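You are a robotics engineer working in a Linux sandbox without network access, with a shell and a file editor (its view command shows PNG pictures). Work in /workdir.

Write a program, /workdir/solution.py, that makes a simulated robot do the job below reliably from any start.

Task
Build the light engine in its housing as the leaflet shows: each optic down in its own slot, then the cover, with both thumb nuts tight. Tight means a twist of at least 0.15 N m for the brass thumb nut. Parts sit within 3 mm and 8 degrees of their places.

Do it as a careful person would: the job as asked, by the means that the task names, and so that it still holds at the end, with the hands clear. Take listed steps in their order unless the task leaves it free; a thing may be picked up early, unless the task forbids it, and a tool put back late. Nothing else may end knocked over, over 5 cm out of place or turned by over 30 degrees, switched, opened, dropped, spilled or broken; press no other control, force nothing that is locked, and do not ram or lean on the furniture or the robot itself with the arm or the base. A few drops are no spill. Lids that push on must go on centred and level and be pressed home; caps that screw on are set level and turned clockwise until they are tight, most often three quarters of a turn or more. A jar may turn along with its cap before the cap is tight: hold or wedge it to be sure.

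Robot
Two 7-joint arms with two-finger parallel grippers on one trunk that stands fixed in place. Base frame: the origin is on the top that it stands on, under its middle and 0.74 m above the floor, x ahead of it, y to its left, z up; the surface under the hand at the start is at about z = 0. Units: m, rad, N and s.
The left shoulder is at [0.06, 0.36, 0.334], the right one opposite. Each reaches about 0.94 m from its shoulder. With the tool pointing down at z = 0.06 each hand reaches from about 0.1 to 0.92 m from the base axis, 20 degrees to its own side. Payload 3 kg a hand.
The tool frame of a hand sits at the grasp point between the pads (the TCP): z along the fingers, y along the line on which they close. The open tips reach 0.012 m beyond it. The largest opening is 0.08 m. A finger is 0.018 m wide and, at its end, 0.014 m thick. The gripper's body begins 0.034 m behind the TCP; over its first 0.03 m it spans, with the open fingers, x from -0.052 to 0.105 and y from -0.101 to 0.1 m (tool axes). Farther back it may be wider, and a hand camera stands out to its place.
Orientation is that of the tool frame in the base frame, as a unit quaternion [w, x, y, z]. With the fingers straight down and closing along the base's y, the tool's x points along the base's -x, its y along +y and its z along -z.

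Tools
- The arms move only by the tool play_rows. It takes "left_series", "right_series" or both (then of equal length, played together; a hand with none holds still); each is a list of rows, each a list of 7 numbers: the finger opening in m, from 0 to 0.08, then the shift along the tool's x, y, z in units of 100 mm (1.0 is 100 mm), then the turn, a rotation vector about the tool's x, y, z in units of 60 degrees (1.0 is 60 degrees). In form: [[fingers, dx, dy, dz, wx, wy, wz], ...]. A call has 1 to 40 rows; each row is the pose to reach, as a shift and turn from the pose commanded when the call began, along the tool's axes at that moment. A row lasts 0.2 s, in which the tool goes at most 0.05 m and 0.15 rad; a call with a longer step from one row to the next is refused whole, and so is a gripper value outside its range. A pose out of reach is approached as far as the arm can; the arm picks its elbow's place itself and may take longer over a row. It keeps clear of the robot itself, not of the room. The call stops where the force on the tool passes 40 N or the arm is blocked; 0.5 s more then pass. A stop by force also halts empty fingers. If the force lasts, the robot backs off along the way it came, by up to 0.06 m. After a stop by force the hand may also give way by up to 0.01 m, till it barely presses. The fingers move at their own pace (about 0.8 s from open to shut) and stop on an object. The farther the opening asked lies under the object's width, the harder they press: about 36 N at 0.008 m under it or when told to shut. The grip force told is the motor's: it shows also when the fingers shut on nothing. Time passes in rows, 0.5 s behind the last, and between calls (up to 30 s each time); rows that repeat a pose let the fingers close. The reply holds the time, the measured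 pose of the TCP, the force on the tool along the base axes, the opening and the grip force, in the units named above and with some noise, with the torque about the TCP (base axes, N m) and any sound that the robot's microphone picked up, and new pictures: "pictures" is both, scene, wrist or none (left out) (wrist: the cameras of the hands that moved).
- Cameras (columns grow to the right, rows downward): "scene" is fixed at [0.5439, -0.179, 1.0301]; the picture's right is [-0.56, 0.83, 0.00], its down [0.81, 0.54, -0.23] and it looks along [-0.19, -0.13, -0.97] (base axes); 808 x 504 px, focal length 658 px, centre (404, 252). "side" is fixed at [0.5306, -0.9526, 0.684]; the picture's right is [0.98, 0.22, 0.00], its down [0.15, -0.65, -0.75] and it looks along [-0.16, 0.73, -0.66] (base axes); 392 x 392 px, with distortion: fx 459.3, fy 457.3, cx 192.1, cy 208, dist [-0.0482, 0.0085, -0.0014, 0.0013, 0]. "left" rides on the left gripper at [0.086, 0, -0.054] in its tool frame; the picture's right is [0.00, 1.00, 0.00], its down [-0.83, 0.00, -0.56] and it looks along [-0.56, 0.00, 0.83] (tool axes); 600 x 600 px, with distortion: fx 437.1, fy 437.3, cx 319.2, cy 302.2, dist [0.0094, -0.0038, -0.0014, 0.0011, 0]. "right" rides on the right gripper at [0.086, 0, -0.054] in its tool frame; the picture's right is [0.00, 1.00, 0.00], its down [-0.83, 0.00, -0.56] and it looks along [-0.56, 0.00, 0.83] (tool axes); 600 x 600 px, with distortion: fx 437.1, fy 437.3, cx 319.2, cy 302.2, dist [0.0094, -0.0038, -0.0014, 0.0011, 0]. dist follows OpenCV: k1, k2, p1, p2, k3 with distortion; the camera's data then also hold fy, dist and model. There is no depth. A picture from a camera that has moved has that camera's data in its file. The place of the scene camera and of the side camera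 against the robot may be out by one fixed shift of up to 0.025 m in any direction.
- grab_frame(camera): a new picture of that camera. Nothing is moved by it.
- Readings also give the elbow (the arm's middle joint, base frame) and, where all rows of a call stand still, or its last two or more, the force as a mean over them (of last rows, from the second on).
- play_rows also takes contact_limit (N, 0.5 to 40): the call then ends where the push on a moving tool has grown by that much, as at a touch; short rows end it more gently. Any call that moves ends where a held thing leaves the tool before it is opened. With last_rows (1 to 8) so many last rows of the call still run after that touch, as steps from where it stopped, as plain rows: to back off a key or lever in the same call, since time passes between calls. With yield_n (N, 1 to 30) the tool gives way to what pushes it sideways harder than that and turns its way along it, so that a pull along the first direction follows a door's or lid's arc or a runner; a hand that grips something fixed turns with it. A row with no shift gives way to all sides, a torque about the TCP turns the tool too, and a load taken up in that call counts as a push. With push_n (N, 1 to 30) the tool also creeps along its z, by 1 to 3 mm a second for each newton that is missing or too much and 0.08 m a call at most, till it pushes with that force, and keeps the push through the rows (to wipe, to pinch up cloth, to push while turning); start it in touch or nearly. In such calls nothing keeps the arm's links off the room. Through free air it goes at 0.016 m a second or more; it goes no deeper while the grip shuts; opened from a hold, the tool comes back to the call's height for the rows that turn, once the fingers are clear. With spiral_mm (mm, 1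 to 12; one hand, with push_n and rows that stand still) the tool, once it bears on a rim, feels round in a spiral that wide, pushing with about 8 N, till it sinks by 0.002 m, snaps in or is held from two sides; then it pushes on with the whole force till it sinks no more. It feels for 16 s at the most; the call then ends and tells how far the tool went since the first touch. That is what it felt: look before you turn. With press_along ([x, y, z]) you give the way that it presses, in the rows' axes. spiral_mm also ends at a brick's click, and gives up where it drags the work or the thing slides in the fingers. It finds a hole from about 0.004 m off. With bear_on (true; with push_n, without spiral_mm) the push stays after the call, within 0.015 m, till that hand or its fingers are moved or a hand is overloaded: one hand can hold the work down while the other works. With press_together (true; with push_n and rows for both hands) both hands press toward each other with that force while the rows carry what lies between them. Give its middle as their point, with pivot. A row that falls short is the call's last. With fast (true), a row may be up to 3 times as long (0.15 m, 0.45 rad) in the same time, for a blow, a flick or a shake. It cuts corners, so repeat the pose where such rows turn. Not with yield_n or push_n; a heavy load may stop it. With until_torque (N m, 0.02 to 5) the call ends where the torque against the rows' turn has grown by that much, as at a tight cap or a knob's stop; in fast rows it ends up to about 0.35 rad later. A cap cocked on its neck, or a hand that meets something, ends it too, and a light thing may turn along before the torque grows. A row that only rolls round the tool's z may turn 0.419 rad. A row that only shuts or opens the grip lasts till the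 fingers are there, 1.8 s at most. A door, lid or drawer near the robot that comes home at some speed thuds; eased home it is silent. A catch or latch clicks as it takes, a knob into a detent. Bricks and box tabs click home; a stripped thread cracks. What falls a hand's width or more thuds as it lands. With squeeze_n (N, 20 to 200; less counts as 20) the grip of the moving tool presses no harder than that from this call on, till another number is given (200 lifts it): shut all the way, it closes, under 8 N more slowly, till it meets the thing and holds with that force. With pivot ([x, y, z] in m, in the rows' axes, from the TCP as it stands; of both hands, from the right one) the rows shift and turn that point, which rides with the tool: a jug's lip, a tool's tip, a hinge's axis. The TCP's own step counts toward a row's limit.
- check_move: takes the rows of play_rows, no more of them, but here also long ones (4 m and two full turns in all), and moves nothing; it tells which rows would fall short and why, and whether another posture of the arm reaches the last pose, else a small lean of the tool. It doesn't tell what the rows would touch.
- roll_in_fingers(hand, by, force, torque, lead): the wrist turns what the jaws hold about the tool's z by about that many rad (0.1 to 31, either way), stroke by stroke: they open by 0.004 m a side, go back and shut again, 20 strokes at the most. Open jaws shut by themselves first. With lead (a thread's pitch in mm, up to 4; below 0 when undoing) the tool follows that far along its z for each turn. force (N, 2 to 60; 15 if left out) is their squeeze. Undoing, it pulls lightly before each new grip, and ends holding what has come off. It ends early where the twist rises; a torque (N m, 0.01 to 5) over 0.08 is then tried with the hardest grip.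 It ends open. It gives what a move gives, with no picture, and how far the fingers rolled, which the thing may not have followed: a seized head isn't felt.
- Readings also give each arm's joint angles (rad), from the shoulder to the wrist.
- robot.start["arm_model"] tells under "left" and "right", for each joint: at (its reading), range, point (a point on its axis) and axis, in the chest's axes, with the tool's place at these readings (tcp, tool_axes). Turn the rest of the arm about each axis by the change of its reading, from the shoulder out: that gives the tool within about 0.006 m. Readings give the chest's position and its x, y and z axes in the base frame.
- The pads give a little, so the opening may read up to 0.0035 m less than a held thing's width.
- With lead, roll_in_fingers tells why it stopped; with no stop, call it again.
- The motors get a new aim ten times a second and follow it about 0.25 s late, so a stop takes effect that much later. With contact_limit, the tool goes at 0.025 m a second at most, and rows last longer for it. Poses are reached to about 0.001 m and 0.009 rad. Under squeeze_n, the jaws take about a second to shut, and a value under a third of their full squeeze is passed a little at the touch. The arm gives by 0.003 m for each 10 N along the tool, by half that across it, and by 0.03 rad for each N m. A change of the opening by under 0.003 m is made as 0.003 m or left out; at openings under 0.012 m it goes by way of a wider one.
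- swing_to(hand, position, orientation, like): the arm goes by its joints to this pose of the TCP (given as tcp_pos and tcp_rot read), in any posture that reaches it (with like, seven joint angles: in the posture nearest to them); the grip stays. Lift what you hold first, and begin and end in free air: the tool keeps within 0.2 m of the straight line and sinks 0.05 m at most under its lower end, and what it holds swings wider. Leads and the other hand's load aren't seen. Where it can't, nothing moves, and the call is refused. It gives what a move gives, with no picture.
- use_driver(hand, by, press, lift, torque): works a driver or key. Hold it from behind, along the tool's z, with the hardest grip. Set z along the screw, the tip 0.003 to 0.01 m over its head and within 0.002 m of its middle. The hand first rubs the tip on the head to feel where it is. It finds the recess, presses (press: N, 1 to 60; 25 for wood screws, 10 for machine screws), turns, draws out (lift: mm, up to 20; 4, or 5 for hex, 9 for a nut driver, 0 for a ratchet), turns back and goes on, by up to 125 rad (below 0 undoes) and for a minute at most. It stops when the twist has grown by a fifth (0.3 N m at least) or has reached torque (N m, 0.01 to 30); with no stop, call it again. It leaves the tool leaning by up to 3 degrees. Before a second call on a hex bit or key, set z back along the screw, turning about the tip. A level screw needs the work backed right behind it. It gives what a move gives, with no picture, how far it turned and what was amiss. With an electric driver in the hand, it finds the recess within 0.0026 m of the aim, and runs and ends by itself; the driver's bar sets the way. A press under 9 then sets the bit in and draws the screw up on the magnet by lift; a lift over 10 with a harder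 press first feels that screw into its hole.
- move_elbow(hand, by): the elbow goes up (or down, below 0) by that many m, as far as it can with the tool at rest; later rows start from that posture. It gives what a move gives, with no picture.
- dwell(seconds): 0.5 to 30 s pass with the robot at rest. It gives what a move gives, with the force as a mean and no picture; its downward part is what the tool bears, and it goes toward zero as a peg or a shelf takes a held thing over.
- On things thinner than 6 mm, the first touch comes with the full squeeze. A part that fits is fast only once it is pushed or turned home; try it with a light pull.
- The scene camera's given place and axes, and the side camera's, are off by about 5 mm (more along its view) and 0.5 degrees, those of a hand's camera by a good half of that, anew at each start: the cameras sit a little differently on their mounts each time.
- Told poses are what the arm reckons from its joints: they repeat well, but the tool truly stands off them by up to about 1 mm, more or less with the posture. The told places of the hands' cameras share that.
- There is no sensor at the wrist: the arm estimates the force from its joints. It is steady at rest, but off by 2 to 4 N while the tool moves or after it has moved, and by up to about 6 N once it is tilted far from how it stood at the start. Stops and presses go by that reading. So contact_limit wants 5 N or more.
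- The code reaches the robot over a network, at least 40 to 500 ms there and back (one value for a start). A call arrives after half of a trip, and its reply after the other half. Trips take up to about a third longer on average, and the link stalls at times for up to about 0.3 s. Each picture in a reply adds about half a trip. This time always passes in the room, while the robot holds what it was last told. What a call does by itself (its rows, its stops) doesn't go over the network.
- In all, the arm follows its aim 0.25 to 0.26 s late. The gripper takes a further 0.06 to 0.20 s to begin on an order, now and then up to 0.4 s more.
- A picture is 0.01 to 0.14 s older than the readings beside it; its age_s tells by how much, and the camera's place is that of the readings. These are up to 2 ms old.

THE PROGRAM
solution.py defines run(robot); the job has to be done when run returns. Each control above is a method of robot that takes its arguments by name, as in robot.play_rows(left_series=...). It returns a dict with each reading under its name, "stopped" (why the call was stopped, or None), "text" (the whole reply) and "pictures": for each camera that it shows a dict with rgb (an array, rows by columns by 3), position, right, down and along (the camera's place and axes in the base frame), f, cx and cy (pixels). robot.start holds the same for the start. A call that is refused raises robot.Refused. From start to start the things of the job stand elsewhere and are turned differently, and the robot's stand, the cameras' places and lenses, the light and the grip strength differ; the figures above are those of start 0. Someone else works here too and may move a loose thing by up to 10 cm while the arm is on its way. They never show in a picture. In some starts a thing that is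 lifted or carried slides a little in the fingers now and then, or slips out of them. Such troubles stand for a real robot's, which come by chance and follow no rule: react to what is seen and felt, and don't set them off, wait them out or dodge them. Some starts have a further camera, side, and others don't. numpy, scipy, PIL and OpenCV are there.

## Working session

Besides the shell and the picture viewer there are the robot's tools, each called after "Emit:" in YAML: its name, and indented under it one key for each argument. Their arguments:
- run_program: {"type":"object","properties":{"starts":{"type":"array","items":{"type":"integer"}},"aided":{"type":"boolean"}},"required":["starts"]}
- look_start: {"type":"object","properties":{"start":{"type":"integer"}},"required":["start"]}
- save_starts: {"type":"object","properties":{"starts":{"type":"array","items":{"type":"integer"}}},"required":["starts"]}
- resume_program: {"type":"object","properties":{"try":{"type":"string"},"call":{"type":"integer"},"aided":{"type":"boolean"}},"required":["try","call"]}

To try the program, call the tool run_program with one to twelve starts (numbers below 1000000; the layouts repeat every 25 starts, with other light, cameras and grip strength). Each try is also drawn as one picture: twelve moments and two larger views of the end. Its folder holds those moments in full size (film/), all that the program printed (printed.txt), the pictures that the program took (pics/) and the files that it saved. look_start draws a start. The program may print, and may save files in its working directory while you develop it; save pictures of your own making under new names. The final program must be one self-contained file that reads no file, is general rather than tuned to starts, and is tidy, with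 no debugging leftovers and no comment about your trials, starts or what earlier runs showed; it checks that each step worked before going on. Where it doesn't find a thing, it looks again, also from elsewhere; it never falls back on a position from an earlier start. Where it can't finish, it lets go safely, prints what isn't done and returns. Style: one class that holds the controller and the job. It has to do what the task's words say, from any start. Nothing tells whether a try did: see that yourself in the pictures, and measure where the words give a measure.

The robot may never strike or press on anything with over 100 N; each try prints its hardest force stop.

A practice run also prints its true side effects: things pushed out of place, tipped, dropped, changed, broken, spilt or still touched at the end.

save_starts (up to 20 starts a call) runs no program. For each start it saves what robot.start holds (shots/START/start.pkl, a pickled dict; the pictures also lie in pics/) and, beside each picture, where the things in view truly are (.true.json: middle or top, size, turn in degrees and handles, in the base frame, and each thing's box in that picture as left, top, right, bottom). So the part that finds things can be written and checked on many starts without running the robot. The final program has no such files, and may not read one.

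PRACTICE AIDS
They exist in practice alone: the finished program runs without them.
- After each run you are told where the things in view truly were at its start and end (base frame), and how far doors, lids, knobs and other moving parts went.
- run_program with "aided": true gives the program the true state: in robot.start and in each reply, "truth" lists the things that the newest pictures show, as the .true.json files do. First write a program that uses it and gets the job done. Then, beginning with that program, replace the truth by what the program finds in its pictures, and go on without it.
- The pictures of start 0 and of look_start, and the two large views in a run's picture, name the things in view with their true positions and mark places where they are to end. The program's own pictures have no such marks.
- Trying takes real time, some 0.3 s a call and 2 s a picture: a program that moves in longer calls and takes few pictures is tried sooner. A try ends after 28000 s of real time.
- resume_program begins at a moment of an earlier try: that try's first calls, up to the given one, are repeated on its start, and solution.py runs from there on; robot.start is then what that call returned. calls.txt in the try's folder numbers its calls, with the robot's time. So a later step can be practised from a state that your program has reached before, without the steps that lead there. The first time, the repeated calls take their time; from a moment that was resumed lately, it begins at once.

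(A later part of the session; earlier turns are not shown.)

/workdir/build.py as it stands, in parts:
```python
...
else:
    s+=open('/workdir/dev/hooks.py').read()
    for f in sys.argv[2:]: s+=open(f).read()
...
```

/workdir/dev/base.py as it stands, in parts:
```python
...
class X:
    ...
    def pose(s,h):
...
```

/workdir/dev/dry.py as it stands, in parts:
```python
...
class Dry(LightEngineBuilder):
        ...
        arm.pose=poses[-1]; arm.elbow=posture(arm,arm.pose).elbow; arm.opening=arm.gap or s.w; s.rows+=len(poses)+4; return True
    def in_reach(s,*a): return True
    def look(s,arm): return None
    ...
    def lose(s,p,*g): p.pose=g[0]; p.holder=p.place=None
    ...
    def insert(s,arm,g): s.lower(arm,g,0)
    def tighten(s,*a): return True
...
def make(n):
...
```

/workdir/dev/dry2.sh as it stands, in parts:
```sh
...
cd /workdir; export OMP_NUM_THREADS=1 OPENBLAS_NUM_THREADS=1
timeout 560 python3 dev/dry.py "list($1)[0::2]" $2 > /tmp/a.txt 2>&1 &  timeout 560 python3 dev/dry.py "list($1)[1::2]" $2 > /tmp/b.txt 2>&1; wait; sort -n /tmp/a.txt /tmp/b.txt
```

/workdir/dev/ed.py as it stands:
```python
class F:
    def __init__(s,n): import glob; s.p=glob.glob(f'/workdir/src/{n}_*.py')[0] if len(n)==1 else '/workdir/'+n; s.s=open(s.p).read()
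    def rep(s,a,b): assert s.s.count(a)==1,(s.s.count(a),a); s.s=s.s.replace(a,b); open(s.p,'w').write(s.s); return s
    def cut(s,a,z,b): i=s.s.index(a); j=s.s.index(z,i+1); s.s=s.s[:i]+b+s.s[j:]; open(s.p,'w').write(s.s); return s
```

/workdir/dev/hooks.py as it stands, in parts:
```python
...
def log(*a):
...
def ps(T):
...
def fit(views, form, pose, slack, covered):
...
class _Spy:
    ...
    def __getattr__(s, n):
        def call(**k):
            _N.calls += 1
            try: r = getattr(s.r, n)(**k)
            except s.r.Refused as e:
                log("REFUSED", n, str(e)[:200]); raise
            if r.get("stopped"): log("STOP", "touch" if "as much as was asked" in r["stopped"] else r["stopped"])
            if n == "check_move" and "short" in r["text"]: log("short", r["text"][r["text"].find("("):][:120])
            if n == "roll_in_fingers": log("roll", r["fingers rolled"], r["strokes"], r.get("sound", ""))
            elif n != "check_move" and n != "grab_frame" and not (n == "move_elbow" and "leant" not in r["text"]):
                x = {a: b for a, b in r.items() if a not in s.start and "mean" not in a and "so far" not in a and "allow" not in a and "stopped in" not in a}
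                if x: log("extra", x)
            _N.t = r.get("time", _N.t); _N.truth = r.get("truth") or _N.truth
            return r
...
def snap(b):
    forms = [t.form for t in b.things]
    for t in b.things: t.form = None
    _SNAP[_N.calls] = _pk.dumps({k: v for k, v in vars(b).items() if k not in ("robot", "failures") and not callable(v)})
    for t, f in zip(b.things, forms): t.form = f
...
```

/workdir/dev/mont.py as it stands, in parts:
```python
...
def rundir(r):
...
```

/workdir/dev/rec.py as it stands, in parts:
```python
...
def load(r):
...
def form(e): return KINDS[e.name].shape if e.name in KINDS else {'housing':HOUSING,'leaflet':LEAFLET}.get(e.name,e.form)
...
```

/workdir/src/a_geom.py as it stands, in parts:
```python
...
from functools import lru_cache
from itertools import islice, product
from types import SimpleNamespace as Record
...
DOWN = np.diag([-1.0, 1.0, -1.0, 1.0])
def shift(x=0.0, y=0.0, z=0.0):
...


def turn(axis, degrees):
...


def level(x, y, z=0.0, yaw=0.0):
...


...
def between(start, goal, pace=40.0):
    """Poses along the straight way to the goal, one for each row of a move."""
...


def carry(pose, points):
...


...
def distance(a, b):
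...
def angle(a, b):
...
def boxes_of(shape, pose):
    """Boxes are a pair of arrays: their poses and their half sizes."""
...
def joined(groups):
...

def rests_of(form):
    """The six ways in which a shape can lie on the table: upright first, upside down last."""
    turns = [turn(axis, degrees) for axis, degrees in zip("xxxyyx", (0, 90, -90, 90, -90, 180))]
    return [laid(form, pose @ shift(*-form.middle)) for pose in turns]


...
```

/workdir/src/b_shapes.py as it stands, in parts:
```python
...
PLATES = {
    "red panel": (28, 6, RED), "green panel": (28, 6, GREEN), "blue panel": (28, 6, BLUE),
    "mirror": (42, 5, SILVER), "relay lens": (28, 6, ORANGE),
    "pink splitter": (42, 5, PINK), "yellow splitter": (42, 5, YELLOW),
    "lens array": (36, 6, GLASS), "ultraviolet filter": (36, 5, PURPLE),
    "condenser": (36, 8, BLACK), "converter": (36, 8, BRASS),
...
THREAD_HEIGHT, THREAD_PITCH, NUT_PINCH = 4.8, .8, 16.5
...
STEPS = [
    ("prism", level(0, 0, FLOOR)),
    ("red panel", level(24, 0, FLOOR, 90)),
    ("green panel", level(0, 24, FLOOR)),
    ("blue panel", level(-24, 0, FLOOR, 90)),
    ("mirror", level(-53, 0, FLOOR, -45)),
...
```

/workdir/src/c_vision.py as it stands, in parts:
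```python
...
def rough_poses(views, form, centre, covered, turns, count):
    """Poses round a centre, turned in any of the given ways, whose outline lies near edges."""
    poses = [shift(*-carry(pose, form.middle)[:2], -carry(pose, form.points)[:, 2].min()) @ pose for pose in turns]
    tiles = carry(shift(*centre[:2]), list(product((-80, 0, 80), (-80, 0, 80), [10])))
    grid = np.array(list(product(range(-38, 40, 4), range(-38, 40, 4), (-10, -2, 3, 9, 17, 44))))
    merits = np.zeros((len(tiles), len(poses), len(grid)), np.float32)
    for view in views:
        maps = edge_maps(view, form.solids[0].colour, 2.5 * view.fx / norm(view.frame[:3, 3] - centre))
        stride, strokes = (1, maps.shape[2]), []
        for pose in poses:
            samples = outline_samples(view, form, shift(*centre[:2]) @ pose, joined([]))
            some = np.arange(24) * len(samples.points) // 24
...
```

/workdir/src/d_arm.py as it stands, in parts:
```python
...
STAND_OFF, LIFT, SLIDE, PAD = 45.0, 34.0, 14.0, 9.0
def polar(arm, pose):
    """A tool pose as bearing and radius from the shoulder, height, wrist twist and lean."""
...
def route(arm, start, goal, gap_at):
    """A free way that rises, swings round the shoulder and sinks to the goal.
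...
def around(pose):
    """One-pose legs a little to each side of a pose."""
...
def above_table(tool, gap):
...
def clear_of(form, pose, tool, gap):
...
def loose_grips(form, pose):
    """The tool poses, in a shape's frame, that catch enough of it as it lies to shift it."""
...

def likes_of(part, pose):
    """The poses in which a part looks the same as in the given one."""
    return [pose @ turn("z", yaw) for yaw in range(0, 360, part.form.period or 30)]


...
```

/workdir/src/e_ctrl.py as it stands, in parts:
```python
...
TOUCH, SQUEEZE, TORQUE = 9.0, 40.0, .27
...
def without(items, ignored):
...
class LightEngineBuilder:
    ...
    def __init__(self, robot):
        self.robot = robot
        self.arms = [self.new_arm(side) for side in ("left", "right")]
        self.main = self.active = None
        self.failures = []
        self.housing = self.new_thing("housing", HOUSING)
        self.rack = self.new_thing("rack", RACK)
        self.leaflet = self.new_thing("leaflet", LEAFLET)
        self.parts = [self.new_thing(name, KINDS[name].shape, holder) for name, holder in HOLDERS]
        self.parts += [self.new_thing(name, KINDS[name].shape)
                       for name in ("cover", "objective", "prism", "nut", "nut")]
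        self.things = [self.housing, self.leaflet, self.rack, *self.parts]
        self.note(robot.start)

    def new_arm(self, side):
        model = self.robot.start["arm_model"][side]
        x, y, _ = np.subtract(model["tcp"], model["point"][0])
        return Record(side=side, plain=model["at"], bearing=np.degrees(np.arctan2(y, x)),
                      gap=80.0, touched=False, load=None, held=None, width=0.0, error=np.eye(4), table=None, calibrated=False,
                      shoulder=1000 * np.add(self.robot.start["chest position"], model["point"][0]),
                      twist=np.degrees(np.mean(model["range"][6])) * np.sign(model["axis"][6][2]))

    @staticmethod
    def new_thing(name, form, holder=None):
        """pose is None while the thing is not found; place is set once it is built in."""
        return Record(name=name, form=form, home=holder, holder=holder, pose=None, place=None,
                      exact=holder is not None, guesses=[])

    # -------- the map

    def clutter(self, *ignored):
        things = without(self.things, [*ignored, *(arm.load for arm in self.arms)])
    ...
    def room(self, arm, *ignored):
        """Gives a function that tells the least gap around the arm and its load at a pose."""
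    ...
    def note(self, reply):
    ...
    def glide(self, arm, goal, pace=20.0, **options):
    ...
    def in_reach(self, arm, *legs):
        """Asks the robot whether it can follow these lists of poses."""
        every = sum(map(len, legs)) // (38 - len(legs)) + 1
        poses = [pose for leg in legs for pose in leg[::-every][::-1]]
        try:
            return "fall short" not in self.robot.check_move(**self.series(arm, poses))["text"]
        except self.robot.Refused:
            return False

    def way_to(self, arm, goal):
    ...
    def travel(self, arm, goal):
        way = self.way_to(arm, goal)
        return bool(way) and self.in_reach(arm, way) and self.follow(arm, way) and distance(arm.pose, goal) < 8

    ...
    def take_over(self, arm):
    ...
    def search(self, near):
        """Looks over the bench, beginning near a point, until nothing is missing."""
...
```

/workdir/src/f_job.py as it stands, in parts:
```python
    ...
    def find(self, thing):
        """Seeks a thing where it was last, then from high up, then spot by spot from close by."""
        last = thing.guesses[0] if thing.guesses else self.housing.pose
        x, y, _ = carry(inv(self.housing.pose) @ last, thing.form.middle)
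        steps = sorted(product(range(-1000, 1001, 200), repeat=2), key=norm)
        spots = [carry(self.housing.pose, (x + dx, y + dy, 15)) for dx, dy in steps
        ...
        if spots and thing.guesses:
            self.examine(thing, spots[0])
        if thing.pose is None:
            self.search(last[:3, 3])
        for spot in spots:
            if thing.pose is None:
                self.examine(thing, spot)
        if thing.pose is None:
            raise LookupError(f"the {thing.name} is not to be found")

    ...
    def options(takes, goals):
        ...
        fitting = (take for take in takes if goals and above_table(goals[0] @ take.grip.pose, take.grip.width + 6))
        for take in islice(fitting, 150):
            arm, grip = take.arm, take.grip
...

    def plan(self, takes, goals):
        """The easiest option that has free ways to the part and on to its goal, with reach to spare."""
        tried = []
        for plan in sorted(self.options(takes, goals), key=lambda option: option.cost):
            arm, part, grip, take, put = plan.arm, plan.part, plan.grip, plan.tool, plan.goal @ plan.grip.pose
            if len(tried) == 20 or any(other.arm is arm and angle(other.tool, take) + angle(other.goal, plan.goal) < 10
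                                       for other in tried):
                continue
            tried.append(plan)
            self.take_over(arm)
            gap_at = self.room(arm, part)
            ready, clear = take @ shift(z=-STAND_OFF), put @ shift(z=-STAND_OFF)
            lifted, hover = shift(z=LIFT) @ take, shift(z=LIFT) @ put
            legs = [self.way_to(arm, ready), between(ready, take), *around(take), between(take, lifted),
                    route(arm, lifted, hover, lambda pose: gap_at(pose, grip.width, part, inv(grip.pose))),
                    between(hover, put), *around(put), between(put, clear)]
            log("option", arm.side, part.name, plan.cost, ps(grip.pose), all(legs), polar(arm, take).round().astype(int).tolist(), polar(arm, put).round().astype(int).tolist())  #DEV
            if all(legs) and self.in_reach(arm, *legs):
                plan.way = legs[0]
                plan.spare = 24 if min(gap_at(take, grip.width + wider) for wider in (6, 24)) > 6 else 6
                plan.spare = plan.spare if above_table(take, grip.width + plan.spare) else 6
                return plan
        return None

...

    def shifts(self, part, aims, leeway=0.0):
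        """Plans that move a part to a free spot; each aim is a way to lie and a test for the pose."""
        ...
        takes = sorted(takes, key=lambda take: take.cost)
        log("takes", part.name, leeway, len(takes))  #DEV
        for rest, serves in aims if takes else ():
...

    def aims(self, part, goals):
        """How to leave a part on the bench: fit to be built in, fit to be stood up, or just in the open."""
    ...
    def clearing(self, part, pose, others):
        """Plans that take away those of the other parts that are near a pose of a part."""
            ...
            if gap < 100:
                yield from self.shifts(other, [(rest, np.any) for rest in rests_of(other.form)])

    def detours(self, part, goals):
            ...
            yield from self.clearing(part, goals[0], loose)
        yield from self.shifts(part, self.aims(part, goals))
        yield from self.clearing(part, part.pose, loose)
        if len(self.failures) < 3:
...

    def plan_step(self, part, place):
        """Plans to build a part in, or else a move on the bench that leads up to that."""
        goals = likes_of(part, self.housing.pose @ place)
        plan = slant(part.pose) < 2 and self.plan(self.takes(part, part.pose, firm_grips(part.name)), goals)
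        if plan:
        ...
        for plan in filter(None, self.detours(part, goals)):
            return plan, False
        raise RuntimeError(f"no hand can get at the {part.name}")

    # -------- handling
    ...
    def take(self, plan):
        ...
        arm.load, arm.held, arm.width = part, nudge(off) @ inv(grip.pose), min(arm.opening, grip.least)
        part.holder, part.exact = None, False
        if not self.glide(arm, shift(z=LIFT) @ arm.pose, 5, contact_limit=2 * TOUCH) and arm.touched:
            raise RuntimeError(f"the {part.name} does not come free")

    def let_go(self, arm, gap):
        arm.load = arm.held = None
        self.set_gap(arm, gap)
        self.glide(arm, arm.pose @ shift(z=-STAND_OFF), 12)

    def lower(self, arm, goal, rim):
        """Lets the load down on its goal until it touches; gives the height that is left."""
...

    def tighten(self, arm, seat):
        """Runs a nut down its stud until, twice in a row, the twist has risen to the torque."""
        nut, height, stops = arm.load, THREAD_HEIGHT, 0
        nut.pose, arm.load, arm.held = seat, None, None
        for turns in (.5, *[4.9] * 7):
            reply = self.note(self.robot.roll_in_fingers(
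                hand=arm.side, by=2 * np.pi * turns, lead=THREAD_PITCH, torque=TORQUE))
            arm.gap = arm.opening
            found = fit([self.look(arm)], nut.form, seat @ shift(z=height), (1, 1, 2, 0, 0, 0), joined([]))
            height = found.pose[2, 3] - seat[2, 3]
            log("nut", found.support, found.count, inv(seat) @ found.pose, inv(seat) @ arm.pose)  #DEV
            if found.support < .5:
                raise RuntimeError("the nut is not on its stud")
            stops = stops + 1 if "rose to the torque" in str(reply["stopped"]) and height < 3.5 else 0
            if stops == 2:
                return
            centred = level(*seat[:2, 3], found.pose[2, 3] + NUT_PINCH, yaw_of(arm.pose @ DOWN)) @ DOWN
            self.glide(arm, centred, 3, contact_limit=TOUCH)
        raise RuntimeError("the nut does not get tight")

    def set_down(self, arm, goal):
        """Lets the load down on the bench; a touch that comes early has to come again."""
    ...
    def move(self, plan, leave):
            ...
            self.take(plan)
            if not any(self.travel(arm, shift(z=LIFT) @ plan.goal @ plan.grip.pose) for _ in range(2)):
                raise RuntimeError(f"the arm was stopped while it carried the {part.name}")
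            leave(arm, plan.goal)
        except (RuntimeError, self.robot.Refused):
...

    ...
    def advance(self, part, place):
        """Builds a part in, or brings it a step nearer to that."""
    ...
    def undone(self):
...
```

```bash
cd /workdir && python3 - <<'E'
import sys; sys.path.insert(0,'dev')
from ed import F
F('d').rep('''def likes_of(part, pose):''','''def rough_grips(form, pose):
    """The tool poses, in a shape's frame, that close round whatever sticks up; it may turn in them."""
    grid = np.array(list(product(np.linspace(-1, 1, 13), repeat=3)))
    points = np.concatenate([carry(frame, grid * half) for frame, half in zip(*boxes_of(form, pose))])
    for yaw, tilt, offset in product(range(0, 360, 15), (0, 25, -25), range(-16, 17, 8)):
        tool = level(*carry(pose, form.middle), yaw) @ DOWN @ turn("y", tilt) @ shift(x=offset)
        slab = carry(inv(tool), points)
        slab = slab[np.abs(slab[:, 0]) < PAD + 1]
        for bite in (6, 10, 15) if len(slab) and np.ptp(slab[:, 0]) > PAD else ():
            caught = slab[slab[:, 2] < slab[:, 2].min() + bite + 1]
            low, high = caught[:, 1].min(), caught[:, 1].max()
            skew = caught[caught[:, 1] < low + 1].mean(axis=0) - caught[caught[:, 1] > high - 1].mean(axis=0)
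            moved, width = tool @ shift(0, (low + high) / 2, slab[:, 2].min() + bite - 12), np.ceil(high - low + 2)
            if width < 72 and above_table(moved, width + 6) and clear_of(form, pose, moved, width):
                yield Record(pose=inv(pose) @ moved, width=width, least=4,
                             cost=30 + 120 / bite + 2 * norm(skew[::2]) + abs(offset) + abs(tilt) / 2)


def likes_of(part, pose):''')
F('a').rep('''def rests_of(form):''','''def grounded(form, pose):
    """The pose with the same turn in which a shape touches the table with its middle over the origin."""
    return shift(*-carry(pose, form.middle)[:2], -carry(pose, form.points)[:, 2].min()) @ pose


def rests_of(form):''')
F('c').rep('''    poses = [shift(*-carry(pose, form.middle)[:2], -carry(pose, form.points)[:, 2].min()) @ pose for pose in turns]
''','''    poses = [grounded(form, pose) for pose in turns]
''')
f=F('f')
f.cut('''    def shifts(self, part, aims, leeway=0.0):''','''        log("takes"''','''    def shifts(self, part, grips, aims, leeway=0.0):
        """Plans that move a part to a free spot; each aim is a way to lie and a test for the pose."""
        takes = sorted(self.takes(part, part.pose, grips, leeway), key=lambda take: take.cost)
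''')
f.rep('''                yield from self.shifts(other, [(rest, np.any) for rest in rests_of(other.form)])''','''                yield from self.shifts(other, loose_grips(other.form, other.pose),
                                       [(rest, np.any) for rest in rests_of(other.form)])''')
f.cut('''        yield from self.shifts(part, self.aims(part, goals))
''','''    def plan_step''','''        grips = loose_grips(part.form, part.pose)
        yield from self.shifts(part, grips, self.aims(part, goals))
        yield from self.clearing(part, part.pose, loose)
        grips += rough_grips(part.form, part.pose)
        rough = (plan for leeway in (0, 2.5)
                 for plan in self.shifts(part, grips, [(grounded(part.form, part.pose), np.any)], leeway))
        undoing = self.clearing(part, part.pose, [other for other in without(self.parts, loose) if other.name in PLATES])
        yield from chain(rough, undoing) if len(self.failures) < 4 else chain(undoing, rough)

''')
f.rep('''            return plan, False
        raise''','''            return plan, False
        self.lose(part, part.pose)
        raise''')
f.rep('''        goals = likes_of(part, self.housing.pose @ place)
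''','''        goals, self.beyond = likes_of(part, self.housing.pose @ place), []
''')
f.cut('''    @staticmethod
    def options(takes, goals):''','''        for take in islice''','''    def within(self, take):
        """Tells whether a take differs from all those that proved to be beyond reach."""
        return not any(other.arm is take.arm and angle(other.tool, take.tool) + distance(other.tool, take.tool) < 10
                       for other in self.beyond)

    def options(self, takes, goals):
        """The takes, each with the two goals at which it can leave the part most easily."""
        fitting = (take for take in takes
                   if goals and self.within(take) and above_table(goals[0] @ take.grip.pose, take.grip.width + 6))
''')
f.cut('''        tried = []
        for plan in sorted''','''                plan.spare = 24''','''        tried = []
        for plan in filter(self.within, sorted(self.options(takes, goals), key=lambda option: option.cost)):
            arm, part, grip, take, put = plan.arm, plan.part, plan.grip, plan.tool, plan.goal @ plan.grip.pose
            if len(tried) == 20 or any(other.arm is arm and angle(other.tool, take) + angle(other.goal, plan.goal) < 10
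                                       for other in tried):
                continue
            self.take_over(arm)
            gap_at = self.room(arm, part)
            ready, clear = take @ shift(z=-STAND_OFF), put @ shift(z=-STAND_OFF)
            lifted, hover = shift(z=LIFT) @ take, shift(z=LIFT) @ put
            legs = [self.way_to(arm, ready), between(ready, take), *around(take), between(take, lifted)]
            if not self.in_reach(arm, *legs):
                self.beyond.append(plan)
                continue
            tried.append(plan)
            legs += [route(arm, lifted, hover, lambda pose: gap_at(pose, grip.width, part, inv(grip.pose))),
                     between(hover, put), *around(put), between(put, clear)]
            if self.in_reach(arm, *legs):
                log("option", arm.side, part.name, plan.cost, ps(grip.pose), grip.width, polar(arm, take).round().astype(int).tolist(), polar(arm, put).round().astype(int).tolist())  #DEV
                plan.way = legs[0]
''')
f.cut('''        if thing.pose is None:
            self.search(last[:3, 3])''','''        for spot in spots:''','''        if thing.pose is None:
            self.search(last[:3, 3])
            if thing.pose is not None and thing.guesses:
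                spots.insert(0, carry(thing.pose, thing.form.middle))
                self.lose(thing, *thing.guesses, thing.pose)
''')
f.cut('''    def tighten(self, arm, seat):''','''            centred = level''','''    def tighten(self, arm, seat):
        """Runs a nut down its stud until, on the cover, it has twice withstood the fingers.

        Either the twist rises to the torque, or the firm fingers roll on and the nut sinks no more.
        """
        nut, height, stands = arm.load, THREAD_HEIGHT, 0
        nut.pose, arm.load, arm.held = seat, None, None
        for turns in (.5, *[4.9] * 7):
            reply = self.note(self.robot.roll_in_fingers(
                hand=arm.side, by=2 * np.pi * turns, lead=THREAD_PITCH, force=20, torque=TORQUE))
            arm.gap, due = arm.opening, THREAD_PITCH * reply["fingers rolled"] / (2 * np.pi)
            found = fit([self.look(arm)], nut.form, seat @ shift(z=height), (1, 1, 2, 0, 0, 0), joined([]))
            before, height = height, found.pose[2, 3] - seat[2, 3]
            log("nut", found.support, found.count, inv(seat) @ found.pose, inv(seat) @ arm.pose)  #DEV
            if found.support < .5:
                raise RuntimeError("the nut is not on its stud")
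            stalled = due > 1 and before - height < due / 3
            stands += height < 3 and (stalled or "rose to the torque" in str(reply["stopped"]))
            if stands == 2:
                return
''')
f.rep('''        part.holder, part.exact = None, False
        if not self.glide(arm, shift(z=LIFT) @ arm.pose, 5, contact_limit=2 * TOUCH) and arm.touched:
            raise RuntimeError(f"the {part.name} does not come free")
''','''        part.holder, part.exact = None, False

    def bring(self, plan):
        """Lifts the part that has been taken and carries it over its goal."""
        arm, name = plan.arm, plan.part.name
        if not self.glide(arm, shift(z=LIFT) @ arm.pose, 5, contact_limit=2 * TOUCH) and arm.touched:
            raise RuntimeError(f"the {name} does not come free")
        if not any(self.travel(arm, shift(z=LIFT) @ plan.goal @ plan.grip.pose) for _ in range(2)):
            raise RuntimeError(f"the arm was stopped while it carried the {name}")
''')
f.rep('''            if not any(self.travel(arm, shift(z=LIFT) @ plan.goal @ plan.grip.pose) for _ in range(2)):
                raise RuntimeError(f"the arm was stopped while it carried the {part.name}")
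''','''            if part.name != "nut" or distance(origin, plan.goal) > THREAD_HEIGHT + 1:
                self.bring(plan)
''')
F('a').rep('import islice, product','import chain, islice, product')
e=F('e')
e.rep('''        self.failures = []
''','''        self.failures, self.beyond = [], []
''')
e.rep('''        every = sum(map(len, legs))''','''        if not all(legs):
            return False
        every = sum(map(len, legs))''')
e.rep('return bool(way) and self.in_reach(arm, way)','return self.in_reach(arm, way)')
F('dev/hooks.py').rep('r.get("sound", "")','r.get("heard", ""), [l for l in r["text"].splitlines() if "leant" in l or "so far" in l]').rep('("robot", "failures")','("robot", "failures", "beyond")')
F('dev/dry.py').rep('def in_reach(s,*a): return True','def in_reach(s,arm,*a): return all(a)')
E
cat > dev/dry5.py <<'E'
# planner on a snapshot: dry5.py RUN.START call name
import sys; sys.path.insert(0,'/workdir/dev')
from dry import *
from mont import rundir
S=pickle.loads(pickle.load(open(rundir(sys.argv[1])+'/snap.pkl','rb'))[int(sys.argv[2])]); b=make(int(sys.argv[1].split('.')[1])%25)
for t,o in zip(b.things,S['things']):
    t.pose,t.holder=o.pose,o.holder
    if o.place is not None: t.place=next(p for n,p in STEPS if np.allclose(p,o.place))
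part=next(p for p in b.parts if p.name==sys.argv[3] and p.place is None and p.holder is None); t=time.time()
for _ in range(6):
    if part.place is None: b.advance(part,next(p for n,p in b.undone() if n==part.name))
for nm,pl,lg in b.plans: print(lg,pl.grip.least)
print([l for l in L if l[0]=='takes'],time.time()-t)
E
python3 dev/dry5.py 029.15 164 "red panel"
```

```text
('option', 'right', 'red panel', np.float64(74.21946705939739), '[-14 -12 26 | 90 8 131]', np.float64(54.0), [14, 372, 44, -104, 0, 0], [-34, 474, 31, -116, 0, 0]) 4
('option', 'right', 'red panel', np.float64(44.05080747093025), '[-8 -0 53 | -180 47 -180]', np.float64(5.0), [-33, 500, 22, -35, -8, 42], [16, 474, 53, 29, 45, -13]) 4.600000000000003
('option', 'right', 'red panel', np.float64(16.582566061607924), '[0 0 29 | 180 0 90]', 28, [17, 477, 29, -62, 0, 0], [10, 330, 41, -100, 0, 0]) 28
[('takes', 'red panel', 0.0, 0), ('takes', 'red panel', 0, 482), ('takes', 'red panel', 0.0, 339)] 10.608075141906738
```

```bash
cd /workdir && ls && ls src dev && wc -l src/*.py
```

```text
build.py
dev
keep
pics
runs
shots
solution.py
src
start0
view
dev:
_blob.py
_rate.py
base.py
blob.py
cal0.py
cal6.npy
cal6.pkl
cam.py
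drops.py
dry.py
dry2.sh
dry3.py
dry4.sh
dry5.py
ed.py
fk.py
full.py
hooks.py
knurl.py
lay.py
layouts.pkl
lg.sh
mont.py
o2.py
o3.py
o4.py
off.py
ortho.py
rec.py
show.py
t1.py
t10.py
t11.py
t11.sh
t12.py
t13.py
t14.py
t15.py
t2.py
t3.py
t4.py
t5.py
t6.py
t7.py
t8.py
t9.py
w2.py
w3.py
why.py
x1.py
x2.py
x3.py
x4.py
x5.py
x6.py
x7.py
x8.py
x9.py

src:
a_geom.py
b_shapes.py
c_vision.py
d_arm.py
e_ctrl.py
f_job.py
  184 src/a_geom.py
  229 src/b_shapes.py
  377 src/c_vision.py
  231 src/d_arm.py
  324 src/e_ctrl.py
  485 src/f_job.py
 1830 total
```

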